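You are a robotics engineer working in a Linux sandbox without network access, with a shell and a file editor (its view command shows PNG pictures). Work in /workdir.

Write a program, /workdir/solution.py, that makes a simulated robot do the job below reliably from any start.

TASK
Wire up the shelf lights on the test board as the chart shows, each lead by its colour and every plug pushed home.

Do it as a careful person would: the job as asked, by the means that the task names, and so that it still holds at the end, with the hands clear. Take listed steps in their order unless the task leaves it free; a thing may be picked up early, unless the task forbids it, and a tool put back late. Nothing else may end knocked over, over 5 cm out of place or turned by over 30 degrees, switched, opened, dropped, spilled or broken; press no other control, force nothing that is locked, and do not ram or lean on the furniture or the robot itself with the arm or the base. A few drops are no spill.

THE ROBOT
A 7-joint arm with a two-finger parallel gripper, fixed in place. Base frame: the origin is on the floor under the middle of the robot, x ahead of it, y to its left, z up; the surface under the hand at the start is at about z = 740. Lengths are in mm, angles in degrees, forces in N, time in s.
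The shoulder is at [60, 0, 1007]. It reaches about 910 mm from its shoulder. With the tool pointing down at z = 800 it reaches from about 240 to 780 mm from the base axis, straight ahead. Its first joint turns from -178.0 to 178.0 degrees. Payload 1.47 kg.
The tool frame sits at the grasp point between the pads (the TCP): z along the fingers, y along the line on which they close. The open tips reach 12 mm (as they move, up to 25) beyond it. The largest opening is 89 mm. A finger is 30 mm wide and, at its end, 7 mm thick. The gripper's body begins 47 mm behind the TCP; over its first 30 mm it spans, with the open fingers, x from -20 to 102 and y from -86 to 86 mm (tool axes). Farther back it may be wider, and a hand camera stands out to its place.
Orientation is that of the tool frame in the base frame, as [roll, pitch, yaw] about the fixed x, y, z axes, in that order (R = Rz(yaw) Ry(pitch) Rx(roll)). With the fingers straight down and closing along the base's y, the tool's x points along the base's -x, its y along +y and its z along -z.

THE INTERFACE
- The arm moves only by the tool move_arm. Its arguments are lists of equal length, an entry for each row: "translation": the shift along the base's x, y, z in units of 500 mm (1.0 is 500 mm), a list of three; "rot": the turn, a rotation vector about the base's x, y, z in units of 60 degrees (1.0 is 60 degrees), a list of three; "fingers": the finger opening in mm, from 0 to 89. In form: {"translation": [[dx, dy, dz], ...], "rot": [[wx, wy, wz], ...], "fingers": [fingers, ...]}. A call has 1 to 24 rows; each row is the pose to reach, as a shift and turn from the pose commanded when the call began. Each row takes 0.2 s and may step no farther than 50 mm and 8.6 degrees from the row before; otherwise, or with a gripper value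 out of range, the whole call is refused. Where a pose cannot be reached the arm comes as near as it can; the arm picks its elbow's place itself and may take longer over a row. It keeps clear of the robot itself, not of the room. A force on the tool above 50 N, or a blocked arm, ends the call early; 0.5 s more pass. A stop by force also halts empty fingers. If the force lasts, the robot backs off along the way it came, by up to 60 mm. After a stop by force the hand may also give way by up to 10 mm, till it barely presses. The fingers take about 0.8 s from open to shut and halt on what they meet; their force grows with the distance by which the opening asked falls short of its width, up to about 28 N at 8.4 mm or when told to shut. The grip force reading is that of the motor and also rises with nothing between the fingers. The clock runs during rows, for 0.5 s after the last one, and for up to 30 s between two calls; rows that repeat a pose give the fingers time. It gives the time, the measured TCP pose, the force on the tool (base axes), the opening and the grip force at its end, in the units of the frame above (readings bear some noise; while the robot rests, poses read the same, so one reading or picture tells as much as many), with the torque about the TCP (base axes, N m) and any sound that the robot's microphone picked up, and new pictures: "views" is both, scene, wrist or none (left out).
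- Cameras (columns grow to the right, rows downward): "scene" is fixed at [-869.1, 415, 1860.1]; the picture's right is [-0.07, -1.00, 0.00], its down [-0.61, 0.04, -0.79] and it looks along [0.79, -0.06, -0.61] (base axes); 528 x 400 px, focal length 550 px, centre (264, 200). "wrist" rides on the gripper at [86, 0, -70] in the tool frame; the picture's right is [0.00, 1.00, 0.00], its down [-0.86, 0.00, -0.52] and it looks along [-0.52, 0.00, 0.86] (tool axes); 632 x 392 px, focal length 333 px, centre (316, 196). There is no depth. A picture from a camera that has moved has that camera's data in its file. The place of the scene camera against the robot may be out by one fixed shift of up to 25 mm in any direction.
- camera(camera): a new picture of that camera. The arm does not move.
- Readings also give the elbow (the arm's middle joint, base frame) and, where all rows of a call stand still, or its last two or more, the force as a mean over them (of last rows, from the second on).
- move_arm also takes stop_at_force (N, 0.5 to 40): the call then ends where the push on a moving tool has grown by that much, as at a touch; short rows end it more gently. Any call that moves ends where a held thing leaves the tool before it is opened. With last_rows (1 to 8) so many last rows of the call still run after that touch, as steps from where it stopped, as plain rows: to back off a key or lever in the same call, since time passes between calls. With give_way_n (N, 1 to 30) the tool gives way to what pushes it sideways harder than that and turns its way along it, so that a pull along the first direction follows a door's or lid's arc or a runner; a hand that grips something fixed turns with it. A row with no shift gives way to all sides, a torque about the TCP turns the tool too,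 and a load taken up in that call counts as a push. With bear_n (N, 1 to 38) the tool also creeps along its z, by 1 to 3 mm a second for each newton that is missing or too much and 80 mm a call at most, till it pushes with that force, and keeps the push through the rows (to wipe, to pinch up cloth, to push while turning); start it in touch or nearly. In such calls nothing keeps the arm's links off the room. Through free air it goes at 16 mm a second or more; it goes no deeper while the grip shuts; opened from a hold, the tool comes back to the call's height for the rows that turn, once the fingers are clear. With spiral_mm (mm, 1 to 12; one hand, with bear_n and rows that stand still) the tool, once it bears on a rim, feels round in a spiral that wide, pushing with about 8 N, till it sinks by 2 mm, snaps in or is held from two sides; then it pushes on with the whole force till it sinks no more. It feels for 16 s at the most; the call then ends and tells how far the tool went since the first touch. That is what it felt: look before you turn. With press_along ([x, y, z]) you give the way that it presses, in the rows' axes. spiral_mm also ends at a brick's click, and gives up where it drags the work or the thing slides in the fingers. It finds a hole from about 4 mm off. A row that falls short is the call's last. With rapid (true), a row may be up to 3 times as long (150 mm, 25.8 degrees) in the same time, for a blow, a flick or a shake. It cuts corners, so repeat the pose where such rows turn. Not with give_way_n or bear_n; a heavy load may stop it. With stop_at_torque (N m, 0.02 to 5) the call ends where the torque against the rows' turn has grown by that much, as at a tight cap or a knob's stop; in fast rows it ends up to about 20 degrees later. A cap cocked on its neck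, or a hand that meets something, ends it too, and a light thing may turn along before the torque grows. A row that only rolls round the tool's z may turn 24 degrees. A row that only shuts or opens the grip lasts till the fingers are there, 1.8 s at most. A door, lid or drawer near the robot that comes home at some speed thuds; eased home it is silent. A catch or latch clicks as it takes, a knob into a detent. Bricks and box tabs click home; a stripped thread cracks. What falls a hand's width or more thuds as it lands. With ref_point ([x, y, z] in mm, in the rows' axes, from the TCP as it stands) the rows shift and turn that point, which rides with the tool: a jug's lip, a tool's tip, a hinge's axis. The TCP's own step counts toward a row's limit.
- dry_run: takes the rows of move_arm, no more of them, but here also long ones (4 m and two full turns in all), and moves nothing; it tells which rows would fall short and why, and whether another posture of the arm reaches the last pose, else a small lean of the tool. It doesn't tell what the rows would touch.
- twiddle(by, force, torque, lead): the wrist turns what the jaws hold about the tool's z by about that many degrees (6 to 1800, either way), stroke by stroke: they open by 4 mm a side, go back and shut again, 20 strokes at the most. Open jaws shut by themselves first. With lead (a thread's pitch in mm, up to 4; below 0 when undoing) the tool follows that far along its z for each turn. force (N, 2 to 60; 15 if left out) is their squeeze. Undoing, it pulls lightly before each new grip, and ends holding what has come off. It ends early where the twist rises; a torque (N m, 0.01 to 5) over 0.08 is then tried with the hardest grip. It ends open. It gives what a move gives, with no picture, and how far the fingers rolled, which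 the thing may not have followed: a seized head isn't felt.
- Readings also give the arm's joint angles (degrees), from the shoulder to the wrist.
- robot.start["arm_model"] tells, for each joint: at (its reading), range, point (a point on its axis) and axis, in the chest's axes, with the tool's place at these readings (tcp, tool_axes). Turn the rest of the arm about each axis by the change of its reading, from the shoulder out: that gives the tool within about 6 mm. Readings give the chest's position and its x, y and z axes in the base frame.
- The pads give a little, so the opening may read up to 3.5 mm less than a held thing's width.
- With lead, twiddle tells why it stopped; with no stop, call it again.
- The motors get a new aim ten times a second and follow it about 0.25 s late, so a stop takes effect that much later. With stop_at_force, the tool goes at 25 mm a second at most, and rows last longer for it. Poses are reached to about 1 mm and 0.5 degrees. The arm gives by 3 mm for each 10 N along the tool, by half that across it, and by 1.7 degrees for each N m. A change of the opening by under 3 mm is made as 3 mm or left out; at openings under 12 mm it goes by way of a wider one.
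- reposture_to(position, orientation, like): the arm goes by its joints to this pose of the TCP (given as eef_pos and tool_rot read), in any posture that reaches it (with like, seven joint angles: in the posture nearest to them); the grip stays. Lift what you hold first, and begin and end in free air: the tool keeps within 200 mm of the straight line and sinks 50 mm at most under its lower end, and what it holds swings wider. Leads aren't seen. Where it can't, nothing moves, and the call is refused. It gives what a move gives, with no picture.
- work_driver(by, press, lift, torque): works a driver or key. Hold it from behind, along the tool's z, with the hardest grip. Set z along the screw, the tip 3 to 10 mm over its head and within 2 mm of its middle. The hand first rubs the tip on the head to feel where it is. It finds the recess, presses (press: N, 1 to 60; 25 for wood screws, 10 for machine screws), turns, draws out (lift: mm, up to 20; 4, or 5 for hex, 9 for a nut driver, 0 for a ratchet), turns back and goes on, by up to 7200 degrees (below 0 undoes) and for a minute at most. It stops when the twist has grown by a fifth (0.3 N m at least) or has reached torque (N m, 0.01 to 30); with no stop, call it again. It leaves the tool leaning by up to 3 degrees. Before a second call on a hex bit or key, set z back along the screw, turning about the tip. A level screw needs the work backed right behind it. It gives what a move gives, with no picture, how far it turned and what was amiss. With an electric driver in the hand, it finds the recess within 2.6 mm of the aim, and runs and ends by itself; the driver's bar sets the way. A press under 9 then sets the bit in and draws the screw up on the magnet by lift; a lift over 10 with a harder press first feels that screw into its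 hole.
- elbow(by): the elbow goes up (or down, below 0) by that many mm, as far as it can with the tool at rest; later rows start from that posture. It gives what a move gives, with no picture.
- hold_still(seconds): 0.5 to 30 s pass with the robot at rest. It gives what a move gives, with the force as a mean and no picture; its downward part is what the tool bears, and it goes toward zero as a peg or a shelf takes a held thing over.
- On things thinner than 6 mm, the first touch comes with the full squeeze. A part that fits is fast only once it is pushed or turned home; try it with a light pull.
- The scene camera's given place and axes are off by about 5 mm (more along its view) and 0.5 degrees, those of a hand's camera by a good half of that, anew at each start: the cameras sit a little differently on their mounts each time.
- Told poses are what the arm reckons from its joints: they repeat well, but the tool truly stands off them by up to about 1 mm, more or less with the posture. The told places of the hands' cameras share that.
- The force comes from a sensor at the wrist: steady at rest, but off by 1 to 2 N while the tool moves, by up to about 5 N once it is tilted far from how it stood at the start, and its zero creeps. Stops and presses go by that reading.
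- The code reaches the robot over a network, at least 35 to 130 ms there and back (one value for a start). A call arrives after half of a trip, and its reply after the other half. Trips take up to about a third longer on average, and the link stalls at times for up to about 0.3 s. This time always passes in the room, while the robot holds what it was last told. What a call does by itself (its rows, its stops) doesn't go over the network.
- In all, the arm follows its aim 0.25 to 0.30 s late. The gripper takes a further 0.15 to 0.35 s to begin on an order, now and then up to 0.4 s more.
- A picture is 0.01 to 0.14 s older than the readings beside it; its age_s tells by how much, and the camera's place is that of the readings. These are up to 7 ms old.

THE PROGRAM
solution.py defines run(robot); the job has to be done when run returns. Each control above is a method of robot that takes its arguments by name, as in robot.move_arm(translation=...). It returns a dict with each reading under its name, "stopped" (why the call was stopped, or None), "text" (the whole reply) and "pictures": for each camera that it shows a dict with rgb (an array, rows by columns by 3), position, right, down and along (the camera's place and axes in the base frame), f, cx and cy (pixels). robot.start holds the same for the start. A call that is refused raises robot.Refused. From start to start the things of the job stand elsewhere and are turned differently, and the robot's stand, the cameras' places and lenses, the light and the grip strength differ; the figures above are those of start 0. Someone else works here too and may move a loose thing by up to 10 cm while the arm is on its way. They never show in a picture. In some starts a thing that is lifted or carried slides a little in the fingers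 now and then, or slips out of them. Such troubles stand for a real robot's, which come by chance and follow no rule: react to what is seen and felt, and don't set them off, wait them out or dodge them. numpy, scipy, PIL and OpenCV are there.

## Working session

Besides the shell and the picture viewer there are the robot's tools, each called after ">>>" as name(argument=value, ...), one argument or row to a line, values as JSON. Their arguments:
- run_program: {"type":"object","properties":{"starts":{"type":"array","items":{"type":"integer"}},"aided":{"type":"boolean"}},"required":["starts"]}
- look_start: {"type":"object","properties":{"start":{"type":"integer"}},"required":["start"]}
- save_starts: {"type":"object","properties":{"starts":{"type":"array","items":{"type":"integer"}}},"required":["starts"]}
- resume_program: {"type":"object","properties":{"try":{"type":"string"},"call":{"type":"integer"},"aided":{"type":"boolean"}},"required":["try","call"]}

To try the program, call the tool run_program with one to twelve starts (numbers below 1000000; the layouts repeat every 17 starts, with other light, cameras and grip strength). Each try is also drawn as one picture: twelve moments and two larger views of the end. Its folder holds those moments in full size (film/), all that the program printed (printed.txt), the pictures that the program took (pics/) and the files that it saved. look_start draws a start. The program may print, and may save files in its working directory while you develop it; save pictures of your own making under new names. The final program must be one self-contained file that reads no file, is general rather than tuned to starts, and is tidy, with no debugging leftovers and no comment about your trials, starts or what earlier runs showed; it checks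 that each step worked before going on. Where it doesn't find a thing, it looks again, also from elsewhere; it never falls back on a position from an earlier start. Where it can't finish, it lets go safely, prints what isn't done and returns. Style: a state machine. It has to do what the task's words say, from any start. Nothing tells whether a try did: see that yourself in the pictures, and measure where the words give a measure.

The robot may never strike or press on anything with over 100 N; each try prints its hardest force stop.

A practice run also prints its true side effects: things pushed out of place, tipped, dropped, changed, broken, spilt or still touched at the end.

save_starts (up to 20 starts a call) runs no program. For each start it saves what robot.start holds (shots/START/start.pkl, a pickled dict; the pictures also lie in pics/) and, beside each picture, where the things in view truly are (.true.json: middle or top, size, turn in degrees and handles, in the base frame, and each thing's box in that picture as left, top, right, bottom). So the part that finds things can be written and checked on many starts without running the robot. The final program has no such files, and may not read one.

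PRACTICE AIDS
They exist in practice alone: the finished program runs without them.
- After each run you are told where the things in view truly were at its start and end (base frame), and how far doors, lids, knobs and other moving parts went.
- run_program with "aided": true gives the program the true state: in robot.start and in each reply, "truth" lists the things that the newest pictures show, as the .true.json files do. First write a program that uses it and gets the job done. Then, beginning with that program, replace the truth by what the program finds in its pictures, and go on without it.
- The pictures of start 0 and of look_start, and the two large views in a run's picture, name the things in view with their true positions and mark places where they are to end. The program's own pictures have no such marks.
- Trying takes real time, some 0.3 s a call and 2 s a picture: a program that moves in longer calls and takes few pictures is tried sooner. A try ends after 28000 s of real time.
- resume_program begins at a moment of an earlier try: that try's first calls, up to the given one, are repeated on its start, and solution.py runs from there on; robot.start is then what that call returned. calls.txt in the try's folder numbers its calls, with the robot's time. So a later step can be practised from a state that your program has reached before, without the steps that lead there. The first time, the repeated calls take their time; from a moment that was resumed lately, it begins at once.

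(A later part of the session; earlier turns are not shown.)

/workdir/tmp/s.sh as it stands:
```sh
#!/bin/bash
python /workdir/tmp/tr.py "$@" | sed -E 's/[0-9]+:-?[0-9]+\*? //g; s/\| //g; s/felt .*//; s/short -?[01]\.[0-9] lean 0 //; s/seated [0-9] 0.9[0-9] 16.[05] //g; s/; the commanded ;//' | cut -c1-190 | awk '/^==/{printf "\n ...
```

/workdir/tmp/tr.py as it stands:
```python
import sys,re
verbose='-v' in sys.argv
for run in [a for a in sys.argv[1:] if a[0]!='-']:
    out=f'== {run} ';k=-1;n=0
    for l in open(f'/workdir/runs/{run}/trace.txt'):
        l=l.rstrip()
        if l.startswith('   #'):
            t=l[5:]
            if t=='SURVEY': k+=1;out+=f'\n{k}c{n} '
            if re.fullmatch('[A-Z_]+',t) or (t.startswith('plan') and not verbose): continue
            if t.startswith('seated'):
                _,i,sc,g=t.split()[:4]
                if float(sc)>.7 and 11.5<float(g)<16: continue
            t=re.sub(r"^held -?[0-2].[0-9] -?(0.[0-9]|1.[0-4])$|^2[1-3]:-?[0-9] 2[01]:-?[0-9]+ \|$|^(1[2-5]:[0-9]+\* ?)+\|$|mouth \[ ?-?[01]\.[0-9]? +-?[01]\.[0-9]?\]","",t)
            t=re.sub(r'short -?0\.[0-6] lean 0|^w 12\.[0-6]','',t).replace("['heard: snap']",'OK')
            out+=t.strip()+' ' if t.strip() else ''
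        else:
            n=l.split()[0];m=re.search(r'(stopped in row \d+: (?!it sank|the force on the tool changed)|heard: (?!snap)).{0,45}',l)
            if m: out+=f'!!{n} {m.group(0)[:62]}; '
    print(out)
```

>>> run_program(
  starts=[18,19,20,22,23,26,27,28,29,31,32,33],
)

```text
start 18: the program ran to its end; ended at 939 s after 527 calls; force stops 0; side effects: none; picture: runs/013_start18/film.png
truly, at the start (base frame, mm): red lead middle [368.0, 277.0, 744.0]; red plug middle [374.0, 391.0, 746.0], turned -23.0 degrees; red plug middle [433.0, 369.0, 746.0], turned -20.0 degrees; yellow lead middle [299.0, 420.0, 742.0]; yellow plug middle [363.0, 514.0, 746.0], turned -51.0 degrees; yellow plug middle [404.0, 465.0, 746.0], turned -51.0 degrees; blue lead middle [520.0, 66.0, 743.0]; blue plug middle [581.0, 162.0, 746.0], turned -49.0 degrees; blue plug middle [623.0, 114.0, 746.0], turned -48.0 degrees; green lead middle [624.0, 98.0, 742.0]; green plug middle [715.0, 167.0, 746.0], turned -69.0 degrees; green plug middle [738.0, 107.0, 746.0], turned -69.0 degrees; black lead middle [415.0, 265.0, 742.0]; black plug middle [492.0, 349.0, 746.0], turned -59.0 degrees; black plug middle [525.0, 295.0, 746.0], turned -59.0 degrees
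truly, at the end (base frame, mm): red lead middle [361.0, 422.0, 759.0]; red plug middle [362.0, 559.0, 784.0], turned -44.0 degrees; red plug middle [499.0, 422.0, 784.0], turned -46.0 degrees; yellow lead middle [423.0, 359.0, 769.0]; yellow plug middle [535.0, 386.0, 784.0], turned 135.0 degrees; yellow plug middle [436.0, 485.0, 784.0], turned -45.0 degrees; blue lead middle [566.0, 215.0, 759.0]; blue plug middle [570.0, 351.0, 784.0], turned -45.0 degrees; blue plug middle [701.0, 220.0, 784.0], turned -45.0 degrees; green lead middle [614.0, 160.0, 762.0]; green plug middle [636.0, 285.0, 784.0], turned -45.0 degrees; green plug middle [736.0, 185.0, 784.0], turned -45.0 degrees; black lead middle [756.0, 36.0, 770.0]; black plug middle [772.0, 149.0, 784.0], turned -45.0 degrees; black plug middle [832.0, 89.0, 784.0], turned 135.0 degrees; short divider middle [214.0, 656.0, 767.0], turned 45.0 degrees
10 of 10 plugs are home.

start 19: the program ran to its end; ended at 1342 s after 705 calls; force stops 0; side effects: none; picture: runs/013_start19/film.png
truly, at the start (base frame, mm): red lead middle [355.0, 267.0, 743.0]; red plug middle [378.0, 383.0, 746.0], turned -26.0 degrees; red plug middle [431.0, 347.0, 746.0], turned -24.0 degrees; yellow lead middle [275.0, 439.0, 742.0]; yellow plug middle [341.0, 533.0, 746.0], turned -51.0 degrees; yellow plug middle [381.0, 483.0, 746.0], turned -51.0 degrees; blue lead middle [560.0, 79.0, 744.0]; blue plug middle [582.0, 190.0, 746.0], turned -26.0 degrees; blue plug middle [638.0, 163.0, 746.0], turned -32.0 degrees; green lead middle [622.0, 71.0, 742.0]; green plug middle [699.0, 156.0, 746.0], turned -58.0 degrees; green plug middle [732.0, 101.0, 746.0], turned -58.0 degrees; black lead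 middle [451.0, 255.0, 744.0]; black plug middle [535.0, 333.0, 746.0], turned -63.0 degrees; black plug middle [564.0, 276.0, 746.0], turned -64.0 degrees
truly, at the end (base frame, mm): red lead middle [332.0, 454.0, 803.0]; red plug middle [326.0, 594.0, 785.0], turned -43.0 degrees; red plug middle [463.0, 457.0, 785.0], turned -47.0 degrees; yellow lead middle [388.0, 407.0, 781.0]; yellow plug middle [400.0, 520.0, 784.0], turned -45.0 degrees; yellow plug middle [499.0, 422.0, 784.0], turned -45.0 degrees; blue lead middle [537.0, 248.0, 766.0]; blue plug middle [665.0, 255.0, 783.0], turned 137.0 degrees; blue plug middle [535.0, 386.0, 784.0], turned -45.0 degrees; green lead middle [576.0, 198.0, 761.0]; green plug middle [600.0, 320.0, 784.0], turned -45.0 degrees; green plug middle [701.0, 220.0, 783.0], turned -45.0 degrees; black lead middle [737.0, 140.0, 781.0]; black plug middle [736.0, 185.0, 784.0], turned 134.0 degrees; black plug middle [796.0, 125.0, 784.0], turned -54.0 degrees; short divider middle [178.0, 692.0, 767.0], turned 45.0 degrees
10 of 10 plugs are home.

start 20: the program ran to its end; ended at 979 s after 554 calls; force stops 0; side effects: none; picture: runs/013_start20/film.png
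truly, at the start (base frame, mm): red lead middle [330.0, 253.0, 744.0]; red plug middle [329.0, 367.0, 746.0], turned -15.0 degrees; red plug middle [391.0, 350.0, 747.0], turned -15.0 degrees; yellow lead middle [185.0, 441.0, 742.0]; yellow plug middle [285.0, 496.0, 746.0], turned -78.0 degrees; yellow plug middle [299.0, 433.0, 746.0], turned -78.0 degrees; blue lead middle [495.0, 21.0, 742.0]; blue plug middle [519.0, 132.0, 746.0], turned -28.0 degrees; blue plug middle [575.0, 102.0, 746.0], turned -28.0 degrees; green lead middle [602.0, -70.0, 742.0]; green plug middle [621.0, 42.0, 746.0], turned -26.0 degrees; green plug middle [679.0, 14.0, 746.0], turned -26.0 degrees; black lead middle [337.0, 252.0, 744.0]; black plug middle [434.0, 312.0, 746.0], turned -76.0 degrees; black plug middle [451.0, 252.0, 746.0], turned -75.0 degrees; short divider middle [178.0, 621.0, 767.0], turned 45.0 degrees
truly, at the end (base frame, mm): red lead middle [325.0, 387.0, 758.0]; red plug middle [326.0, 524.0, 784.0], turned -45.0 degrees; red plug middle [464.0, 386.0, 784.0], turned -45.0 degrees; yellow lead middle [394.0, 336.0, 766.0]; yellow plug middle [499.0, 351.0, 784.0], turned -45.0 degrees; yellow plug middle [400.0, 450.0, 784.0], turned -45.0 degrees; blue lead middle [529.0, 180.0, 763.0]; blue plug middle [535.0, 315.0, 784.0], turned -45.0 degrees; blue plug middle [665.0, 185.0, 784.0], turned -45.0 degrees; green lead middle [576.0, 127.0, 761.0]; green plug middle [600.0, 250.0, 784.0], turned -45.0 degrees; green plug middle [701.0, 149.0, 784.0], turned -45.0 degrees; black lead middle [696.0, 6.0, 759.0]; black plug middle [736.0, 114.0, 784.0], turned -45.0 degrees; black plug middle [796.0, 54.0, 784.0], turned -45.0 degrees; short divider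 middle [178.0, 621.0, 767.0], turned 45.0 degrees
10 of 10 plugs are home.

start 22: the program ran to its end; ended at 933 s after 532 calls; force stops 0; side effects: none; picture: runs/013_start22/film.png
truly, at the start (base frame, mm): red lead middle [408.0, 31.0, 744.0]; red plug middle [523.0, 35.0, 746.0], turned -102.0 degrees; red plug middle [505.0, -26.0, 746.0], turned -105.0 degrees; yellow lead middle [393.0, 92.0, 742.0]; yellow plug middle [479.0, 168.0, 746.0], turned -65.0 degrees; yellow plug middle [506.0, 110.0, 746.0], turned -67.0 degrees; blue lead middle [365.0, -339.0, 742.0]; blue plug middle [466.0, -303.0, 746.0], turned -97.0 degrees; blue plug middle [459.0, -366.0, 746.0], turned -97.0 degrees; green lead middle [260.0, -404.0, 738.0]; green plug middle [364.0, -358.0, 747.0], turned -83.0 degrees; green plug middle [372.0, -421.0, 746.0], turned -83.0 degrees; black lead middle [379.0, -217.0, 742.0]; black plug middle [476.0, -156.0, 746.0], turned -74.0 degrees; black plug middle [494.0, -218.0, 746.0], turned -74.0 degrees; wiring chart middle [809.0, -102.0, 873.0], turned -86.0 degrees
truly, at the end (base frame, mm): red lead middle [454.0, 42.0, 759.0]; red plug middle [551.0, 140.0, 784.0], turned -90.0 degrees; red plug middle [551.0, -55.0, 784.0], turned -90.0 degrees; yellow lead middle [448.0, -38.0, 760.0]; yellow plug middle [551.0, 35.0, 784.0], turned -90.0 degrees; yellow plug middle [551.0, -105.0, 784.0], turned -90.0 degrees; blue lead middle [460.0, -258.0, 758.0]; blue plug middle [551.0, -155.0, 784.0], turned -90.0 degrees; blue plug middle [551.0, -340.0, 784.0], turned -90.0 degrees; green lead middle [447.0, -318.0, 762.0]; green plug middle [551.0, -248.0, 784.0], turned -90.0 degrees; green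 plug middle [551.0, -390.0, 784.0], turned -90.0 degrees; black lead middle [455.0, -486.0, 763.0]; black plug middle [551.0, -525.0, 784.0], turned -90.0 degrees; black plug middle [551.0, -440.0, 784.0], turned -90.0 degrees; short divider middle [515.0, 313.0, 767.0], turned 0.0 degrees
10 of 10 plugs are home.

start 23: the program ran to its end; ended at 823 s after 492 calls; force stops 0; side effects: none; picture: runs/013_start23/film.png
truly, at the start (base frame, mm): red lead middle [342.0, 341.0, 742.0]; red plug middle [354.0, 454.0, 746.0], turned -24.0 degrees; red plug middle [414.0, 430.0, 746.0], turned -22.0 degrees; yellow lead middle [171.0, 449.0, 742.0]; yellow plug middle [227.0, 548.0, 746.0], turned -46.0 degrees; yellow plug middle [272.0, 502.0, 746.0], turned -46.0 degrees; blue lead middle [516.0, 118.0, 742.0]; blue plug middle [598.0, 198.0, 746.0], turned -62.0 degrees; blue plug middle [628.0, 142.0, 746.0], turned -62.0 degrees; green lead middle [516.0, -11.0, 737.0]; green plug middle [594.0, 72.0, 746.0], turned -59.0 degrees; green plug middle [626.0, 17.0, 746.0], turned -59.0 degrees; black lead middle [338.0, 284.0, 743.0]; black plug middle [414.0, 369.0, 746.0], turned -57.0 degrees; black plug middle [448.0, 315.0, 746.0], turned -59.0 degrees
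truly, at the end (base frame, mm): red lead middle [326.0, 456.0, 761.0]; red plug middle [326.0, 595.0, 784.0], turned -45.0 degrees; red plug middle [464.0, 457.0, 784.0], turned -45.0 degrees; yellow lead middle [377.0, 396.0, 761.0]; yellow plug middle [400.0, 520.0, 784.0], turned -45.0 degrees; yellow plug middle [499.0, 422.0, 784.0], turned -45.0 degrees; blue lead middle [529.0, 251.0, 761.0]; blue plug middle [535.0, 386.0, 784.0], turned -45.0 degrees; blue plug middle [665.0, 255.0, 784.0], turned -45.0 degrees; green lead middle [579.0, 194.0, 762.0]; green plug middle [601.0, 320.0, 784.0], turned -44.0 degrees; green plug middle [701.0, 220.0, 784.0], turned -45.0 degrees; black lead middle [698.0, 78.0, 759.0]; black plug middle [796.0, 124.0, 783.0], turned 138.0 degrees; black plug middle [736.0, 185.0, 784.0], turned -45.0 degrees
10 of 10 plugs are home.

start 26: the program ran to its end; ended at 1288 s after 789 calls; force stops 0; side effects: none; picture: runs/013_start26/film.png
truly, at the start (base frame, mm): red lead middle [306.0, 312.0, 742.0]; red plug middle [390.0, 396.0, 746.0], turned -72.0 degrees; red plug middle [410.0, 335.0, 746.0], turned -72.0 degrees; yellow lead middle [198.0, 294.0, 742.0]; yellow plug middle [222.0, 405.0, 746.0], turned -28.0 degrees; yellow plug middle [277.0, 375.0, 746.0], turned -28.0 degrees; blue lead middle [426.0, 73.0, 743.0]; blue plug middle [527.0, 129.0, 746.0], turned -71.0 degrees; blue plug middle [539.0, 65.0, 746.0], turned -78.0 degrees; green lead middle [613.0, 32.0, 742.0]; green plug middle [657.0, 137.0, 746.0], turned -39.0 degrees; green plug middle [707.0, 97.0, 746.0], turned -39.0 degrees; black lead middle [439.0, 157.0, 742.0]; black plug middle [464.0, 269.0, 746.0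], turned -26.0 degrees; black plug middle [519.0, 238.0, 746.0], turned -30.0 degrees
truly, at the end (base frame, mm): red lead middle [332.0, 382.0, 758.0]; red plug middle [326.0, 524.0, 784.0], turned -44.0 degrees; red plug middle [464.0, 386.0, 784.0], turned -46.0 degrees; yellow lead middle [382.0, 335.0, 781.0]; yellow plug middle [499.0, 351.0, 784.0], turned -45.0 degrees; yellow plug middle [400.0, 450.0, 785.0], turned -52.0 degrees; blue lead middle [530.0, 178.0, 763.0]; blue plug middle [535.0, 315.0, 784.0], turned -45.0 degrees; blue plug middle [665.0, 185.0, 784.0], turned -45.0 degrees; green lead middle [578.0, 125.0, 761.0]; green plug middle [601.0, 250.0, 784.0], turned -45.0 degrees; green plug middle [701.0, 149.0, 784.0], turned -45.0 degrees; black lead middle [706.0, 11.0, 760.0]; black plug middle [796.0, 54.0, 784.0], turned -45.0 degrees; black plug middle [736.0, 114.0, 784.0], turned -45.0 degrees; wiring chart middle [801.0, 407.0, 873.0], turned -51.0 degrees
10 of 10 plugs are home.

start 27: the program ran to its end; ended at 851 s after 477 calls; force stops 0; side effects: none; picture: runs/013_start27/film.png
truly, at the start (base frame, mm): red lead middle [343.0, 267.0, 742.0]; red plug middle [367.0, 379.0, 746.0], turned -28.0 degrees; red plug middle [424.0, 348.0, 746.0], turned -28.0 degrees; yellow lead middle [193.0, 477.0, 742.0]; yellow plug middle [287.0, 543.0, 746.0], turned -71.0 degrees; yellow plug middle [307.0, 482.0, 746.0], turned -71.0 degrees; blue lead middle [374.0, 131.0, 737.0]; blue plug middle [438.0, 225.0, 747.0], turned -51.0 degrees; blue plug middle [478.0, 176.0, 746.0], turned -50.0 degrees; green lead middle [556.0, 30.0, 742.0]; green plug middle [652.0, 90.0, 746.0], turned -74.0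 degrees; green plug middle [670.0, 29.0, 746.0], turned -74.0 degrees; black lead middle [415.0, 229.0, 744.0]; black plug middle [463.0, 321.0, 746.0], turned -54.0 degrees; black plug middle [501.0, 269.0, 746.0], turned -54.0 degrees; short divider middle [178.0, 692.0, 767.0], turned 45.0 degrees
truly, at the end (base frame, mm): red lead middle [334.0, 454.0, 766.0]; red plug middle [464.0, 457.0, 784.0], turned 135.0 degrees; red plug middle [326.0, 595.0, 784.0], turned -45.0 degrees; yellow lead middle [396.0, 405.0, 767.0]; yellow plug middle [499.0, 421.0, 785.0], turned -44.0 degrees; yellow plug middle [400.0, 520.0, 784.0], turned -44.0 degrees; blue lead middle [530.0, 249.0, 763.0]; blue plug middle [535.0, 386.0, 784.0], turned -45.0 degrees; blue plug middle [665.0, 255.0, 784.0], turned -45.0 degrees; green lead middle [576.0, 197.0, 761.0]; green plug middle [601.0, 320.0, 784.0], turned -45.0 degrees; green plug middle [700.0, 220.0, 784.0], turned -45.0 degrees; black lead middle [710.0, 78.0, 761.0]; black plug middle [736.0, 185.0, 784.0], turned -45.0 degrees; black plug middle [796.0, 125.0, 784.0], turned -45.0 degrees; wiring chart middle [721.0, 526.0, 873.0], turned -44.0 degrees
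10 of 10 plugs are home.

start 28: the program ran to its end; ended at 954 s after 579 calls; force stops 0; side effects: none; picture: runs/013_start28/film.png
truly, at the start (base frame, mm): red lead middle [229.0, 320.0, 743.0]; red plug middle [324.0, 384.0, 746.0], turned -69.0 degrees; red plug middle [343.0, 323.0, 746.0], turned -72.0 degrees; yellow lead middle [186.0, 391.0, 743.0]; yellow plug middle [168.0, 503.0, 746.0], turned -6.0 degrees; yellow plug middle [232.0, 497.0, 746.0], turned -8.0 degrees; blue lead middle [484.0, 44.0, 742.0]; blue plug middle [525.0, 151.0, 746.0], turned -37.0 degrees; blue plug middle [576.0, 112.0, 746.0], turned -37.0 degrees; green lead middle [604.0, 37.0, 742.0]; green plug middle [641.0, 145.0, 746.0], turned -36.0 degrees; green plug middle [693.0, 107.0, 746.0], turned -36.0 degrees; black lead middle [415.0, 178.0, 742.0]; black plug middle [411.0, 292.0, 746.0], turned -14.0 degrees; black plug middle [473.0, 276.0, 746.0], turned -14.0 degrees
truly, at the end (base frame, mm): red lead middle [291.0, 421.0, 758.0]; red plug middle [291.0, 559.0, 784.0], turned -44.0 degrees; red plug middle [428.0, 421.0, 784.0], turned -45.0 degrees; yellow lead middle [343.0, 361.0, 760.0]; yellow plug middle [365.0, 485.0, 784.0], turned -45.0 degrees; yellow plug middle [464.0, 386.0, 784.0], turned -45.0 degrees; blue lead middle [493.0, 214.0, 764.0]; blue plug middle [499.0, 350.0, 784.0], turned -44.0 degrees; blue plug middle [630.0, 220.0, 784.0], turned -45.0 degrees; green lead middle [541.0, 162.0, 761.0]; green plug middle [565.0, 285.0, 784.0], turned -45.0 degrees; green plug middle [665.0, 185.0, 784.0], turned -45.0 degrees; black lead middle [663.0, 50.0, 761.0]; black plug middle [761.0, 89.0, 783.0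], turned -46.0 degrees; black plug middle [700.0, 148.0, 783.0], turned -44.0 degrees; wiring chart middle [720.0, 515.0, 873.0], turned -40.0 degrees
10 of 10 plugs are home.

start 29: the program ran to its end; ended at 1179 s after 674 calls; force stops 0; side effects: none; picture: runs/013_start29/film.png
truly, at the start (base frame, mm): red lead middle [347.0, 298.0, 745.0]; red plug middle [425.0, 383.0, 746.0], turned -59.0 degrees; red plug middle [457.0, 326.0, 746.0], turned -60.0 degrees; yellow lead middle [247.0, 329.0, 743.0]; yellow plug middle [246.0, 444.0, 746.0], turned -16.0 degrees; yellow plug middle [305.0, 424.0, 746.0], turned -15.0 degrees; blue lead middle [587.0, 115.0, 742.0]; blue plug middle [680.0, 181.0, 746.0], turned -71.0 degrees; blue plug middle [701.0, 120.0, 746.0], turned -71.0 degrees; green lead middle [580.0, -23.0, 742.0]; green plug middle [656.0, 61.0, 746.0], turned -58.0 degrees; green plug middle [689.0, 8.0, 746.0], turned -58.0 degrees; black lead middle [495.0, 182.0, 742.0]; black plug middle [519.0, 294.0, 746.0], turned -28.0 degrees; black plug middle [575.0, 264.0, 746.0], turned -28.0 degrees
truly, at the end (base frame, mm): red lead middle [376.0, 420.0, 759.0]; red plug middle [362.0, 559.0, 784.0], turned -45.0 degrees; red plug middle [499.0, 422.0, 784.0], turned -45.0 degrees; yellow lead middle [409.0, 436.0, 775.0]; yellow plug middle [534.0, 387.0, 784.0], turned 134.0 degrees; yellow plug middle [436.0, 485.0, 784.0], turned -45.0 degrees; blue lead middle [565.0, 215.0, 761.0]; blue plug middle [570.0, 351.0, 784.0], turned -45.0 degrees; blue plug middle [701.0, 220.0, 784.0], turned -45.0 degrees; green lead middle [611.0, 162.0, 762.0]; green plug middle [636.0, 285.0, 784.0], turned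 -45.0 degrees; green plug middle [736.0, 185.0, 784.0], turned -45.0 degrees; black lead middle [739.0, 47.0, 762.0]; black plug middle [832.0, 89.0, 784.0], turned -45.0 degrees; black plug middle [772.0, 149.0, 784.0], turned -45.0 degrees
10 of 10 plugs are home.

start 31: the program ran to its end; ended at 1050 s after 595 calls; force stops 1, the hardest at 55 N; side effects: none; picture: runs/013_start31/film.png
truly, at the start (base frame, mm): red lead middle [352.0, 48.0, 743.0]; red plug middle [458.0, 49.0, 746.0], turned -110.0 degrees; red plug middle [455.0, -17.0, 746.0], turned -106.0 degrees; yellow lead middle [327.0, 138.0, 744.0]; yellow plug middle [446.0, 150.0, 746.0], turned -96.0 degrees; yellow plug middle [423.0, 90.0, 746.0], turned -97.0 degrees; blue lead middle [386.0, -221.0, 743.0]; blue plug middle [485.0, -267.0, 747.0], turned -129.0 degrees; blue plug middle [451.0, -320.0, 746.0], turned -128.0 degrees; green lead middle [395.0, -408.0, 742.0]; green plug middle [506.0, -434.0, 746.0], turned -120.0 degrees; green plug middle [474.0, -490.0, 746.0], turned -120.0 degrees; black lead middle [409.0, -202.0, 744.0]; black plug middle [508.0, -146.0, 746.0], turned -81.0 degrees; black plug middle [523.0, -210.0, 746.0], turned -76.0 degrees
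truly, at the end (base frame, mm): red lead middle [454.0, 43.0, 759.0]; red plug middle [551.0, 140.0, 784.0], turned -90.0 degrees; red plug middle [551.0, -55.0, 784.0], turned -91.0 degrees; yellow lead middle [448.0, -34.0, 759.0]; yellow plug middle [551.0, 35.0, 784.0], turned -90.0 degrees; yellow plug middle [551.0, -105.0, 784.0], turned -90.0 degrees; blue lead middle [451.0, -247.0, 765.0]; blue plug middle [551.0, -155.0, 784.0], turned -89.0 degrees; blue plug middle [551.0, -339.0, 784.0], turned -91.0 degrees; green lead middle [447.0, -318.0, 762.0]; green plug middle [551.0, -248.0, 784.0], turned -90.0 degrees; green plug middle [551.0, -390.0, 784.0], turned -90.0 degrees; black lead middle [456.0, -489.0, 760.0]; black plug middle [551.0, -525.0, 784.0], turned -90.0 degrees; black plug middle [551.0, -440.0, 784.0], turned -90.0 degrees; short divider middle [515.0, 313.0, 767.0], turned 0.0 degrees
10 of 10 plugs are home.

start 32: the program ran to its end; ended at 909 s after 533 calls; force stops 0; side effects: none; picture: runs/013_start32/film.png
truly, at the start (base frame, mm): red lead middle [330.0, -1.0, 742.0]; red plug middle [444.0, -3.0, 746.0], turned -107.0 degrees; red plug middle [425.0, -64.0, 746.0], turned -107.0 degrees; yellow lead middle [406.0, 298.0, 742.0]; yellow plug middle [512.0, 256.0, 746.0], turned -128.0 degrees; yellow plug middle [473.0, 206.0, 746.0], turned -128.0 degrees; blue lead middle [330.0, -307.0, 744.0]; blue plug middle [408.0, -223.0, 746.0], turned -56.0 degrees; blue plug middle [440.0, -276.0, 746.0], turned -61.0 degrees; green lead middle [353.0, -333.0, 742.0]; green plug middle [465.0, -354.0, 746.0], turned -117.0 degrees; green plug middle [437.0, -411.0, 746.0], turned -114.0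 degrees; black lead middle [397.0, -220.0, 742.0]; black plug middle [492.0, -158.0, 746.0], turned -73.0 degrees; black plug middle [511.0, -219.0, 746.0], turned -73.0 degrees
truly, at the end (base frame, mm): red lead middle [453.0, 93.0, 760.0]; red plug middle [551.0, 190.0, 784.0], turned -90.0 degrees; red plug middle [551.0, -5.0, 784.0], turned -90.0 degrees; yellow lead middle [462.0, 16.0, 766.0]; yellow plug middle [551.0, -55.0, 784.0], turned -90.0 degrees; yellow plug middle [551.0, 85.0, 784.0], turned -89.0 degrees; blue lead middle [452.0, -196.0, 760.0]; blue plug middle [551.0, -105.0, 784.0], turned -90.0 degrees; green lead middle [448.0, -266.0, 760.0]; green plug middle [551.0, -198.0, 784.0], turned -90.0 degrees; short divider middle [515.0, 363.0, 767.0], turned 0.0 degrees; short divider middle [515.0, 405.0, 767.0], turned 0.0 degrees; slotted block middle [515.0, 405.0, 749.0], turned -90.0 degrees; short divider middle [515.0, 447.0, 767.0], turned 0.0 degrees; wiring chart middle [787.0, -91.0, 873.0], turned -88.0 degrees; compartment lid middle [350.0, 420.0, 752.0], turned -84.0 degrees
10 of 10 plugs are home.

start 33: the program ran to its end; ended at 938 s after 554 calls; force stops 0; side effects: none; picture: runs/013_start33/film.png
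truly, at the start (base frame, mm): red lead middle [364.0, -182.0, 745.0]; red plug middle [442.0, -105.0, 746.0], turned -58.0 degrees; red plug middle [479.0, -156.0, 746.0], turned -69.0 degrees; yellow lead middle [407.0, 38.0, 742.0]; yellow plug middle [513.0, 79.0, 746.0], turned -85.0 degrees; yellow plug middle [519.0, 15.0, 746.0], turned -85.0 degrees; blue lead middle [355.0, -388.0, 742.0]; blue plug middle [469.0, -395.0, 746.0], turned -110.0 degrees; blue plug middle [447.0, -455.0, 746.0], turned -110.0 degrees; green lead middle [275.0, -406.0, 741.0]; green plug middle [389.0, -401.0, 746.0], turned -104.0 degrees; green plug middle [374.0, -463.0, 746.0], turned -104.0 degrees; black lead middle [363.0, -201.0, 742.0]; black plug middle [484.0, -226.0, 746.0], turned -113.0 degrees; black plug middle [437.0, -275.0, 746.0], turned -113.0 degrees
truly, at the end (base frame, mm): red lead middle [455.0, -15.0, 765.0]; red plug middle [551.0, -105.0, 784.0], turned 91.0 degrees; red plug middle [550.0, 90.0, 784.0], turned -90.0 degrees; yellow lead middle [447.0, -85.0, 762.0]; yellow plug middle [551.0, -15.0, 784.0], turned -90.0 degrees; yellow plug middle [551.0, -155.0, 784.0], turned -90.0 degrees; blue lead middle [453.0, -296.0, 759.0]; blue plug middle [551.0, -205.0, 784.0], turned -90.0 degrees; blue plug middle [551.0, -390.0, 784.0], turned -90.0 degrees; green lead middle [447.0, -370.0, 762.0]; green plug middle [551.0, -298.0, 784.0], turned -90.0 degrees; green plug middle [551.0, -440.0, 784.0], turned -90.0 degrees; black lead middle [447.0, -538.0, 772.0]; black plug middle [551.0, -575.0, 784.0], turned 90.0 degrees; black plug middle [551.0, -490.0, 784.0], turned -90.0 degrees; short divider middle [515.0, 263.0, 767.0], turned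 0.0 degrees
10 of 10 plugs are home.
```

```bash
cd /workdir && cp solution.py tmp/v6b_dev.py && tmp/s.sh $(ls runs | grep ^013) | sed 's/seated>p//'
```

```text
== 013_start18  0Y>p 1R>2^ 2R>0 [3 K (91,70) -11 > (127,229) short 7.7 lean 0 short 9.8 lean 8 X ] [4 K (90,68) -14 > (122,229) link 3 w 2.7 X ] 5K>p 6Y>1^ 7Y>3 8B>4^ 9G>p 10B>6 11G>7 12G>5 13K>8 14K>9 15>p 
== 013_start19  0Y>p 1Y>p 2R>0 3R>2 4K>p 5B>4^ 6B>6 7G>5 8G>7 [9 K (81,140) -62 > 9 LIFT (-227,134) TUG! 457 X ] [10 K (76,119) -172 > 9 LIFT (-227,134) TUG! 427 X !!379 heard: thud']; ] [11 K (129,73) -73 > 9 LIFT (-227,134) TUG! 458 X ] [12 K (214,111) 3 > 9 LIFT (-227,134) TUG! 451 X !!431 heard: thud']; ] 13Y>3 [14 K (195,143) -175 > (72,228) link 5 w 2.1 X ] [15 K (133,90) 5 > (52,228) short 10.5 lean 0 short 6.0 lean 8 X ] 16Y>1 [17 K (132,90) 1 > 9 X ] [18 K (133,89) 3 > 9 X ] [19 K (168,169) 65 > 9 LIFT (-227,134) TUG! 157 X ] [20 K (172,95) 78 > (157,228) link 15 w 2.9 X ] 21K>9^ 22K>8 23>p 
== 013_start20  0B>p 1B>p 2G>5 3G>7 4B>4 5B>6 6Y>p 7Y>p 8R>0^ 9K>p 10R>2 11Y>1 12Y>3 13K>9^ 14seated>K 15>p 
== 013_start22  0R>0^ 1R>2 2Y>1^ 3Y>3 4K>p 5K>p 6B>4^ 7B>6 [8 G (-218,165) -22 > (-147,229) link 3 w 2.9 X ] 9G>5 10G>7 11K>8 12K>9 13>p 
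== 013_start23  0K>8^ [1 K (-330,136) -22 > 9 held -0.3 -1.9 held -0.0 -1.7 held -0.6 -2.0 HELD [ 5.7  0.  19.1] 4.4 OK ] 2B>4 3B>6 4G>5 [5 G (-282,201) -86 > 7 short 3.5 lean 0 X ] [6 G (-283,202) -91 > (-337,228) link 3 w 2.9 X ] 7G>7 8Y>p 9R>2 10R>0 11Y>3 12Y>1 13>p 
== 013_start26  0R>0^ 1R>2 [2 Y (314,167) 18 > 1 held -6.5 6.7 held -6.8 6.8 held 1.2 -7.5 HELD [ 5.9  0.  16.2] -18.1 X ] [3 Y (261,103) 6 > 3 held 0.9 -4.4 [] !!179 stopped in row 11: the held thing left the tool; the commanded; X ] [4 seated 3 0.96 17.5 seated 3 0.96 18.0 seated 3 0.96 19.0 UNPLUG 18.5 12.0 X ] 5Y>3 [6 Y (263,152) 68 > 1 held 1.3 -2.1 held 1.3 -11.6 held 1.0 -9.5 HELD [11.   0.  15.4] 23.9 X ] [7 Y (231,112) 37 > 1 held 1.1 -3.3 held 0.8 -11.2 held 0.9 -7.8 HELD [ 9.6  0.  14.3] 19.2 X ] [8 Y (182,95) 17 > 1 held 1.2 -3.3 held 1.1 -10.2 held -5.6 -0.8 HELD [ 9.7  0.  15. ] 18.2 mouth [ 0.3 -5.8] [] SHOVE w 7.3 mouth [-0.2 -3.5] [] X ] [9 seated 1 0.96 17.0 UNPLUG 16.5 12.0 X ] [10 Y (260,105) 44 > 1 held 0.7 -4.0 held 0.9 -11.3 held -4.8 -2.5 HELD [ 9.6  0.  14.2] 19.7 mouth [ 0.8 -6.8] [] X ] 11Y>1 12G>5 13G>7 14K>9^ 15K>8 [16 B (-138,183) -38 > (-177,227) link 3 w 5.9 X ] [17 B (-139,183) -38 > (-172,227) link 6 w 2.8 X ] 18B>6 [19 B (-78,144) 39 > (-197,227) link 12 short 2.4 lean 0 X ] [20 B (-78,143) 38 > (-92,227) link 15 w 1.7 X ] 21B>4 22>p 
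== 013_start27  0G>5 1G>7 2Y>p 3Y>p 4R>0^ 5R>2 6Y>1 7Y>3 8K>9^ 9K>8 10B>6 11B>4 12>p 
== 013_start28  0K>p [1 K (53,127) 10 > (-7,229) short 7.7 lean 0 X ] [2 K (52,126) 6 > (-7,229) link 3 w 2.8 X ] 3B>p 4B>p 5G>5 6G>7 [7 K (-70,225) -18 > 8 w 11.9 held -0.5 -2.1 held -0.7 -2.0 held -0.9 -1.6 HELD [ 5.9  0.  18.9] 4.2 OK ] [8 K (-7,187) 68 > 9 held 0.5 -1.6 held 0.2 -2.0 held 0.5 -1.8 HELD [ 5.8  0.  19.1] 4.3 OK ] 9seated>B 10B>6 11R>0^ [12 seated 8 1.0 16.5 R (209,149) 10 > 2 X ] [13 R (232,151) -56 > 2 w 5.9 X ] 14R>2 15seated>Y^ 16seated>Y 17>p 
== 013_start29  0K>p 1K>p 2B>4 3B>6 4G>5 5G>7 [6 K (-63,221) -27 > 8 X ] [7 K (-63,221) -27 > 8 X ] 8K>8 9K>9 [10 Y (276,148) 30 > 3 LIFT (227,135) [] !!378 stopped in row 11: the held thing left the tool; the commanded; X ] [11 seated 3 0.96 17.0 seated 3 0.96 17.5 UNPLUG 17.5 12.0 X ] [12 Y (83,162) 6 > 1 LIFT (112,190) held -0.2 -3.5 held -0.1 -3.3 held -0.0 -1.6 HELD [ 6.3  0.  18. ] 8.2 OK ] [13 Y (120,188) -78 > 3 held 0.6 4.3 held 0.6 3.6 held 0.4 3.0 HELD [ 9.3  0.  19.4] -11.0 mouth [0.4 2.2] OK ] [14 R (163,86) -58 > 2 LIFT (252,135) TUG! 192 X ] [15 R (257,93) 6 > (222,228) link 3 short 2.8 lean 0 X ] [16 R (252,100) 12 > (262,227) link 17 X ] [17 R (252,100) 14 > (252,228) link 20 X ] 18R>2^ [19 R (230,97) 0 > (142,228) link 17 w 2.4 X ] [20 R (211,138) 28 > 0 held 2.2 -2.7 held 2.3 -4.0 held 2.4 -3.1 HELD [ 8.6  0.  21.5] 7.9 mouth [ 0.8 -2.2] OK ] 21>p 
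== 013_start31  0R>0^ 1R>2 2Y>1^ 3Y>3 4B>4^ [5 B (-94,143) -15 > 6 held -0.7 -4.9 held -0.4 -4.3 held -0.4 -4.5 HELD [ 7.4  0.  20.2] 12.2 X ] 6B>6 7K>p [8 K (-54,135) 3 > (-37,228) !!367 stopped in row 3: the force on the tool passed its limit at 55; ] [9 K (-53,152) -9 > (-22,228) short 7.8 lean 0 X ] 10G>5 11G>7 [12 K (-54,152) -10 > 9 short 7.7 lean 0 X ] [13 K (38,73) 3 > (37,228) link 3 w 2.8 X ] 14K>9^ 15K>8 16>p 
== 013_start32  0Y>p 1R>0 2R>2 3Y>1 4Y>3 5B>6^ 6K>p 7K>p [8 B (-124,276) 104 > 4 held 0.5 -2.0 held 0.5 -1.7 held 0.8 -1.6 HELD [ 7.4  0.  22.3] 4.6 OK ] 9G>5^ 10G>7 11K>8 12K>9 13>p 
== 013_start33  0Y>p 1Y>p 2R>0^ 3R>2 4Y>3 5Y>1 6K>p 7K>p 8K>8^ 9K>9 10B>4^ 11B>6 12G>7 13G>5 14>p 
```

```bash
cd /workdir && python tmp/tr.py 013_start31 | grep '!!'; grep -n -i -B6 -A3 'above 50\|force on the tool \(was\|rose\|exceed\)\|too high' runs/013_start31/trace.txt | cut -c1-260 | head -30; grep -o "stopped in row [0-9]*: .\{0,50\}" runs/013_start31/trace.txt | sed 's/[0-9.]\+/N/g' | sort | uniq -c
```

```text
8c343 black (-54,135) 3 > (-37,228) short -1.0 lean 0 !!367 stopped in row 3: the force on the tool passed its limit at 55; 
      8 stopped in row N: the force on the tool changed by as much as was as
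      1 stopped in row N: the force on the tool passed its limit at N N (th
```

```bash
cd /workdir && cat tmp/calls.py; python tmp/calls.py 013_start31 358~372 | cut -c1-200; python tmp/mos.py 013_start19:2,3,4,5,9,10,11,12,13,14,19,21,23 013_start31:7,8,9 013_start32:5,6,7,8 013_start28:1
```

```text
import sys;sys.path.insert(0,'/workdir/tmp')
from load import *
S=lib();run=sys.argv[1];b,m=pickle.load(open(f'/workdir/runs/{run}/board.pkl','rb'));B=S.Board(**b)
want=set(eval('np.r_['+sys.argv[2].replace('~',':')+']'));M=np.array([B.left,-B.inward,S.UP]);t0=0
def loc(p): return (M@np.array(p)+[-B.middle,B.distance,-B.table]).round(1).tolist()
for n,name,opt,r in log(run):
    if 'eef_pos' not in r: continue
    if n in want:
        p,a=S.measured_pose(r);e=S.rotation_vector(S.tool_axes(B.yaw).T@a).round(1).tolist()
        ex=[l[:75] for l in r['text'].split('\n') if l.startswith(('heard','stopped','the tool','row','fell'))]
        tr=[(t['name'][:3],loc(t['centre'])) for t in r.get('truth',[]) if t['name'].endswith('plug') and np.linalg.norm(np.array(t['centre'])-p)<40] if r.get('pictures') else ''
        print(n,round(r['clock']-t0,1),loc(p),e,'F',(M@r.get('mean force',r['ft_force'])).round(0).tolist(),'w',r['width'],r['grip_force'],*[f'{k}={v}' for k,v in opt.items() if k in('bear_n','stop_at_force')],*ex,tr)
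    t0=r['clock']
358 1.1 [-54.9, 141.8, 27.0] [0.1, -0.0, -2.1] F [0.0, 0.0, 0.0] w 20.9 0.1 stop_at_force=4.0 
359 1.0 [-55.7, 141.4, 25.2] [0.1, -0.0, -2.1] F [0.0, 0.0, -0.0] w 20.9 0.1 stop_at_force=4.0 
360 1.2 [-55.7, 141.4, 25.2] [0.1, -0.0, -2.1] F [0.0, 0.0, 0.0] w 12.5 28.0 []
361 1.7 [-55.8, 141.6, 47.5] [0.1, -0.0, -2.1] F [0.0, -0.0, -0.0] w 12.5 27.9 stop_at_force=6.0 
362 2.3 [-50.4, 167.8, 49.0] [-0.1, 0.3, -1.2] F [0.0, -3.0, -0.0] w 12.5 28.1 stop_at_force=6.0 stopped in row 2: the force on the tool changed by as much as was asked; th 
363 0.8 [-51.3, 163.5, 46.8] [-0.0, -0.1, -1.2] F [0.0, -0.0, -0.0] w 12.5 27.6 
364 2.6 [-51.3, 162.8, 25.3] [-0.0, -0.1, -1.2] F [1.0, -1.0, 0.0] w 12.5 27.9 stop_at_force=4.0 stopped in row 8: the force on the tool changed by as much as was asked; th 
365 1.2 [-51.0, 163.7, 25.8] [-0.0, 0.0, -1.3] F [0.0, -2.0, 0.0] w 20.4 0.0 
366 0.8 [-51.1, 166.3, 55.4] [-0.1, 0.0, -1.3] F [0.0, -1.0, -0.0] w 20.4 0.0 
367 2.5 [-48.0, 144.5, 145.8] [-0.2, 2.3, -2.8] F [-2.0, -10.0, -7.0] w 20.4 0.1 stopped in row 3: the force on the tool passed its limit at 55 N (the readi 
368 2.0 [-260.7, 77.0, 199.6] [0.2, -0.6, 0.5] F [0.0, 0.0, 0.0] w 88.1 0.1 
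370 2.4 [-0.7, 76.1, 199.6] [0.0, -0.5, 0.4] F [0.0, 0.0, 0.0] w 88.1 0.1 
```

View /workdir/tmp/a.png

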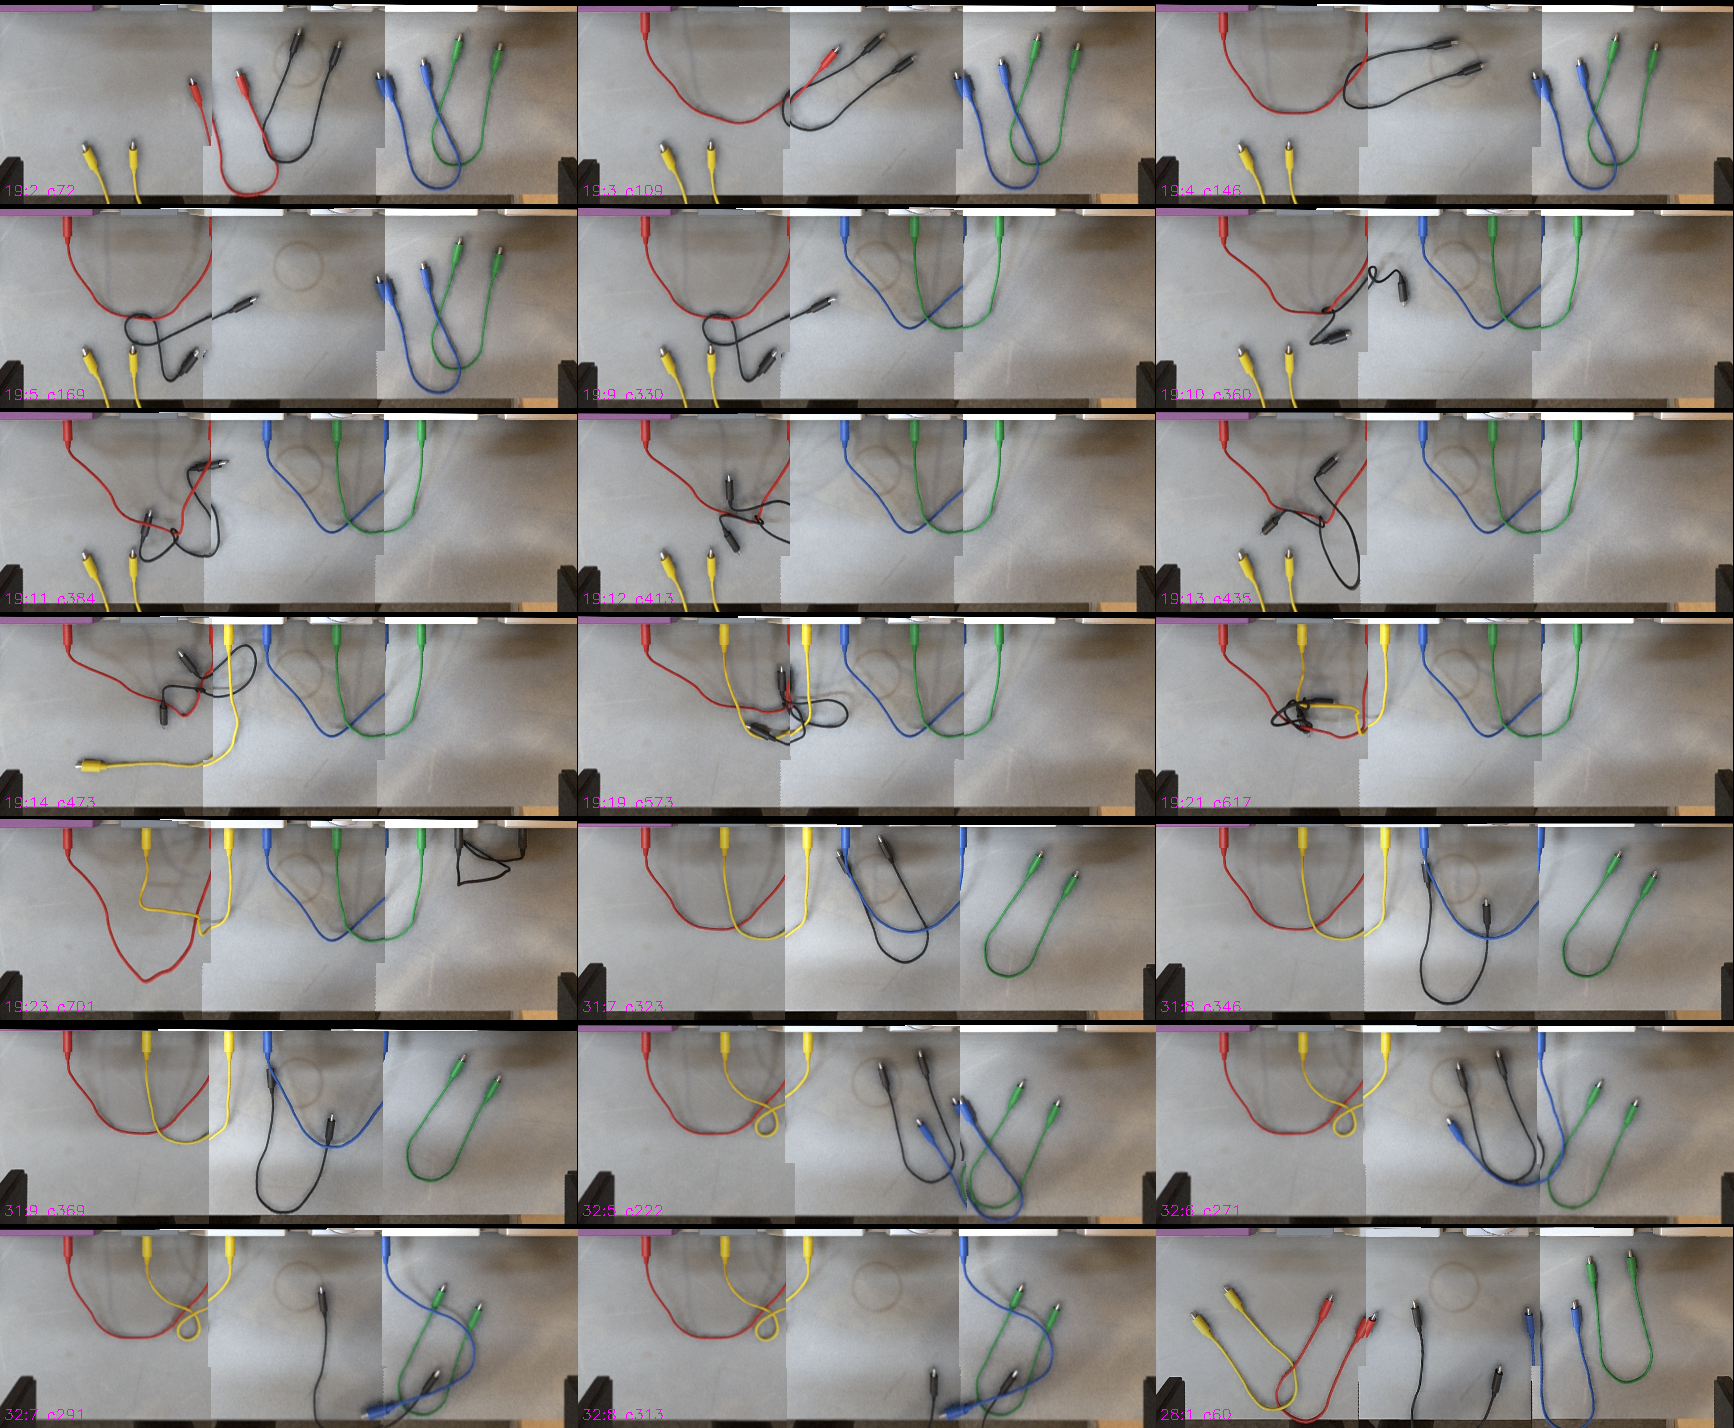

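```bash
cd /workdir && python tmp/mos.py 013_start26:1,2,3,5,6,8,11,16,19 013_start29:6,10,12,13,14,15,18,19,20 013_start28:12,13,14 013_start23:5 013_start18:2,3; python tmp/calls.py 013_start29 366~379 | cut -c1-160
```

```text
366 1.0 [86.9, 23.5, 61.2] [0.2, -0.6, -0.1] F [0.0, 9.0, 4.0] w 12.0 27.9 
367 1.0 [87.3, 23.7, 60.9] [-0.1, 0.1, 0.4] F [0.0, 11.0, 3.0] w 12.0 27.6 
368 1.1 [87.0, 23.5, 61.0] [-0.1, -0.1, -0.0] F [1.0, 15.0, 4.0] w 12.0 27.9 
369 1.0 [86.9, 23.5, 61.1] [0.1, -0.3, -0.1] F [1.0, 16.0, 4.0] w 12.0 28.5 
370 1.1 [86.9, 22.5, 61.2] [0.1, -0.5, -0.0] F [0.0, 16.0, 3.0] w 12.0 28.5 
371 1.0 [86.9, 22.5, 61.0] [0.2, -0.2, 0.1] F [1.0, 19.0, 4.0] w 12.0 27.6 
372 1.1 [87.2, 21.9, 60.9] [-0.3, -0.3, 0.1] F [1.0, 21.0, 4.0] w 12.0 27.7 
373 1.0 [87.2, 21.8, 60.9] [0.1, -0.1, 0.2] F [0.0, 21.0, 3.0] w 12.0 27.5 
374 1.1 [87.2, 21.7, 60.9] [0.1, -0.2, 0.2] F [1.0, 26.0, 5.0] w 12.0 28.0 
375 1.0 [87.0, 21.7, 60.9] [0.2, -0.2, -0.1] F [0.0, 26.0, 4.0] w 12.0 27.8 
376 1.1 [87.2, 21.5, 60.9] [-0.2, -0.2, -0.0] F [1.0, 31.0, 4.0] w 12.0 28.2 
377 1.0 [87.2, 21.9, 61.0] [-0.4, 1.4, -0.0] F [-2.0, 2.0, -13.0] w 12.0 27.7 
378 2.6 [88.6, 38.0, 72.2] [-0.4, 3.0, -0.1] F [0.0, -1.0, 1.0] w 0.0 22.5 stop_at_force=40.0 stopped in row 11: the held thing left the tool; the commanded pos
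```

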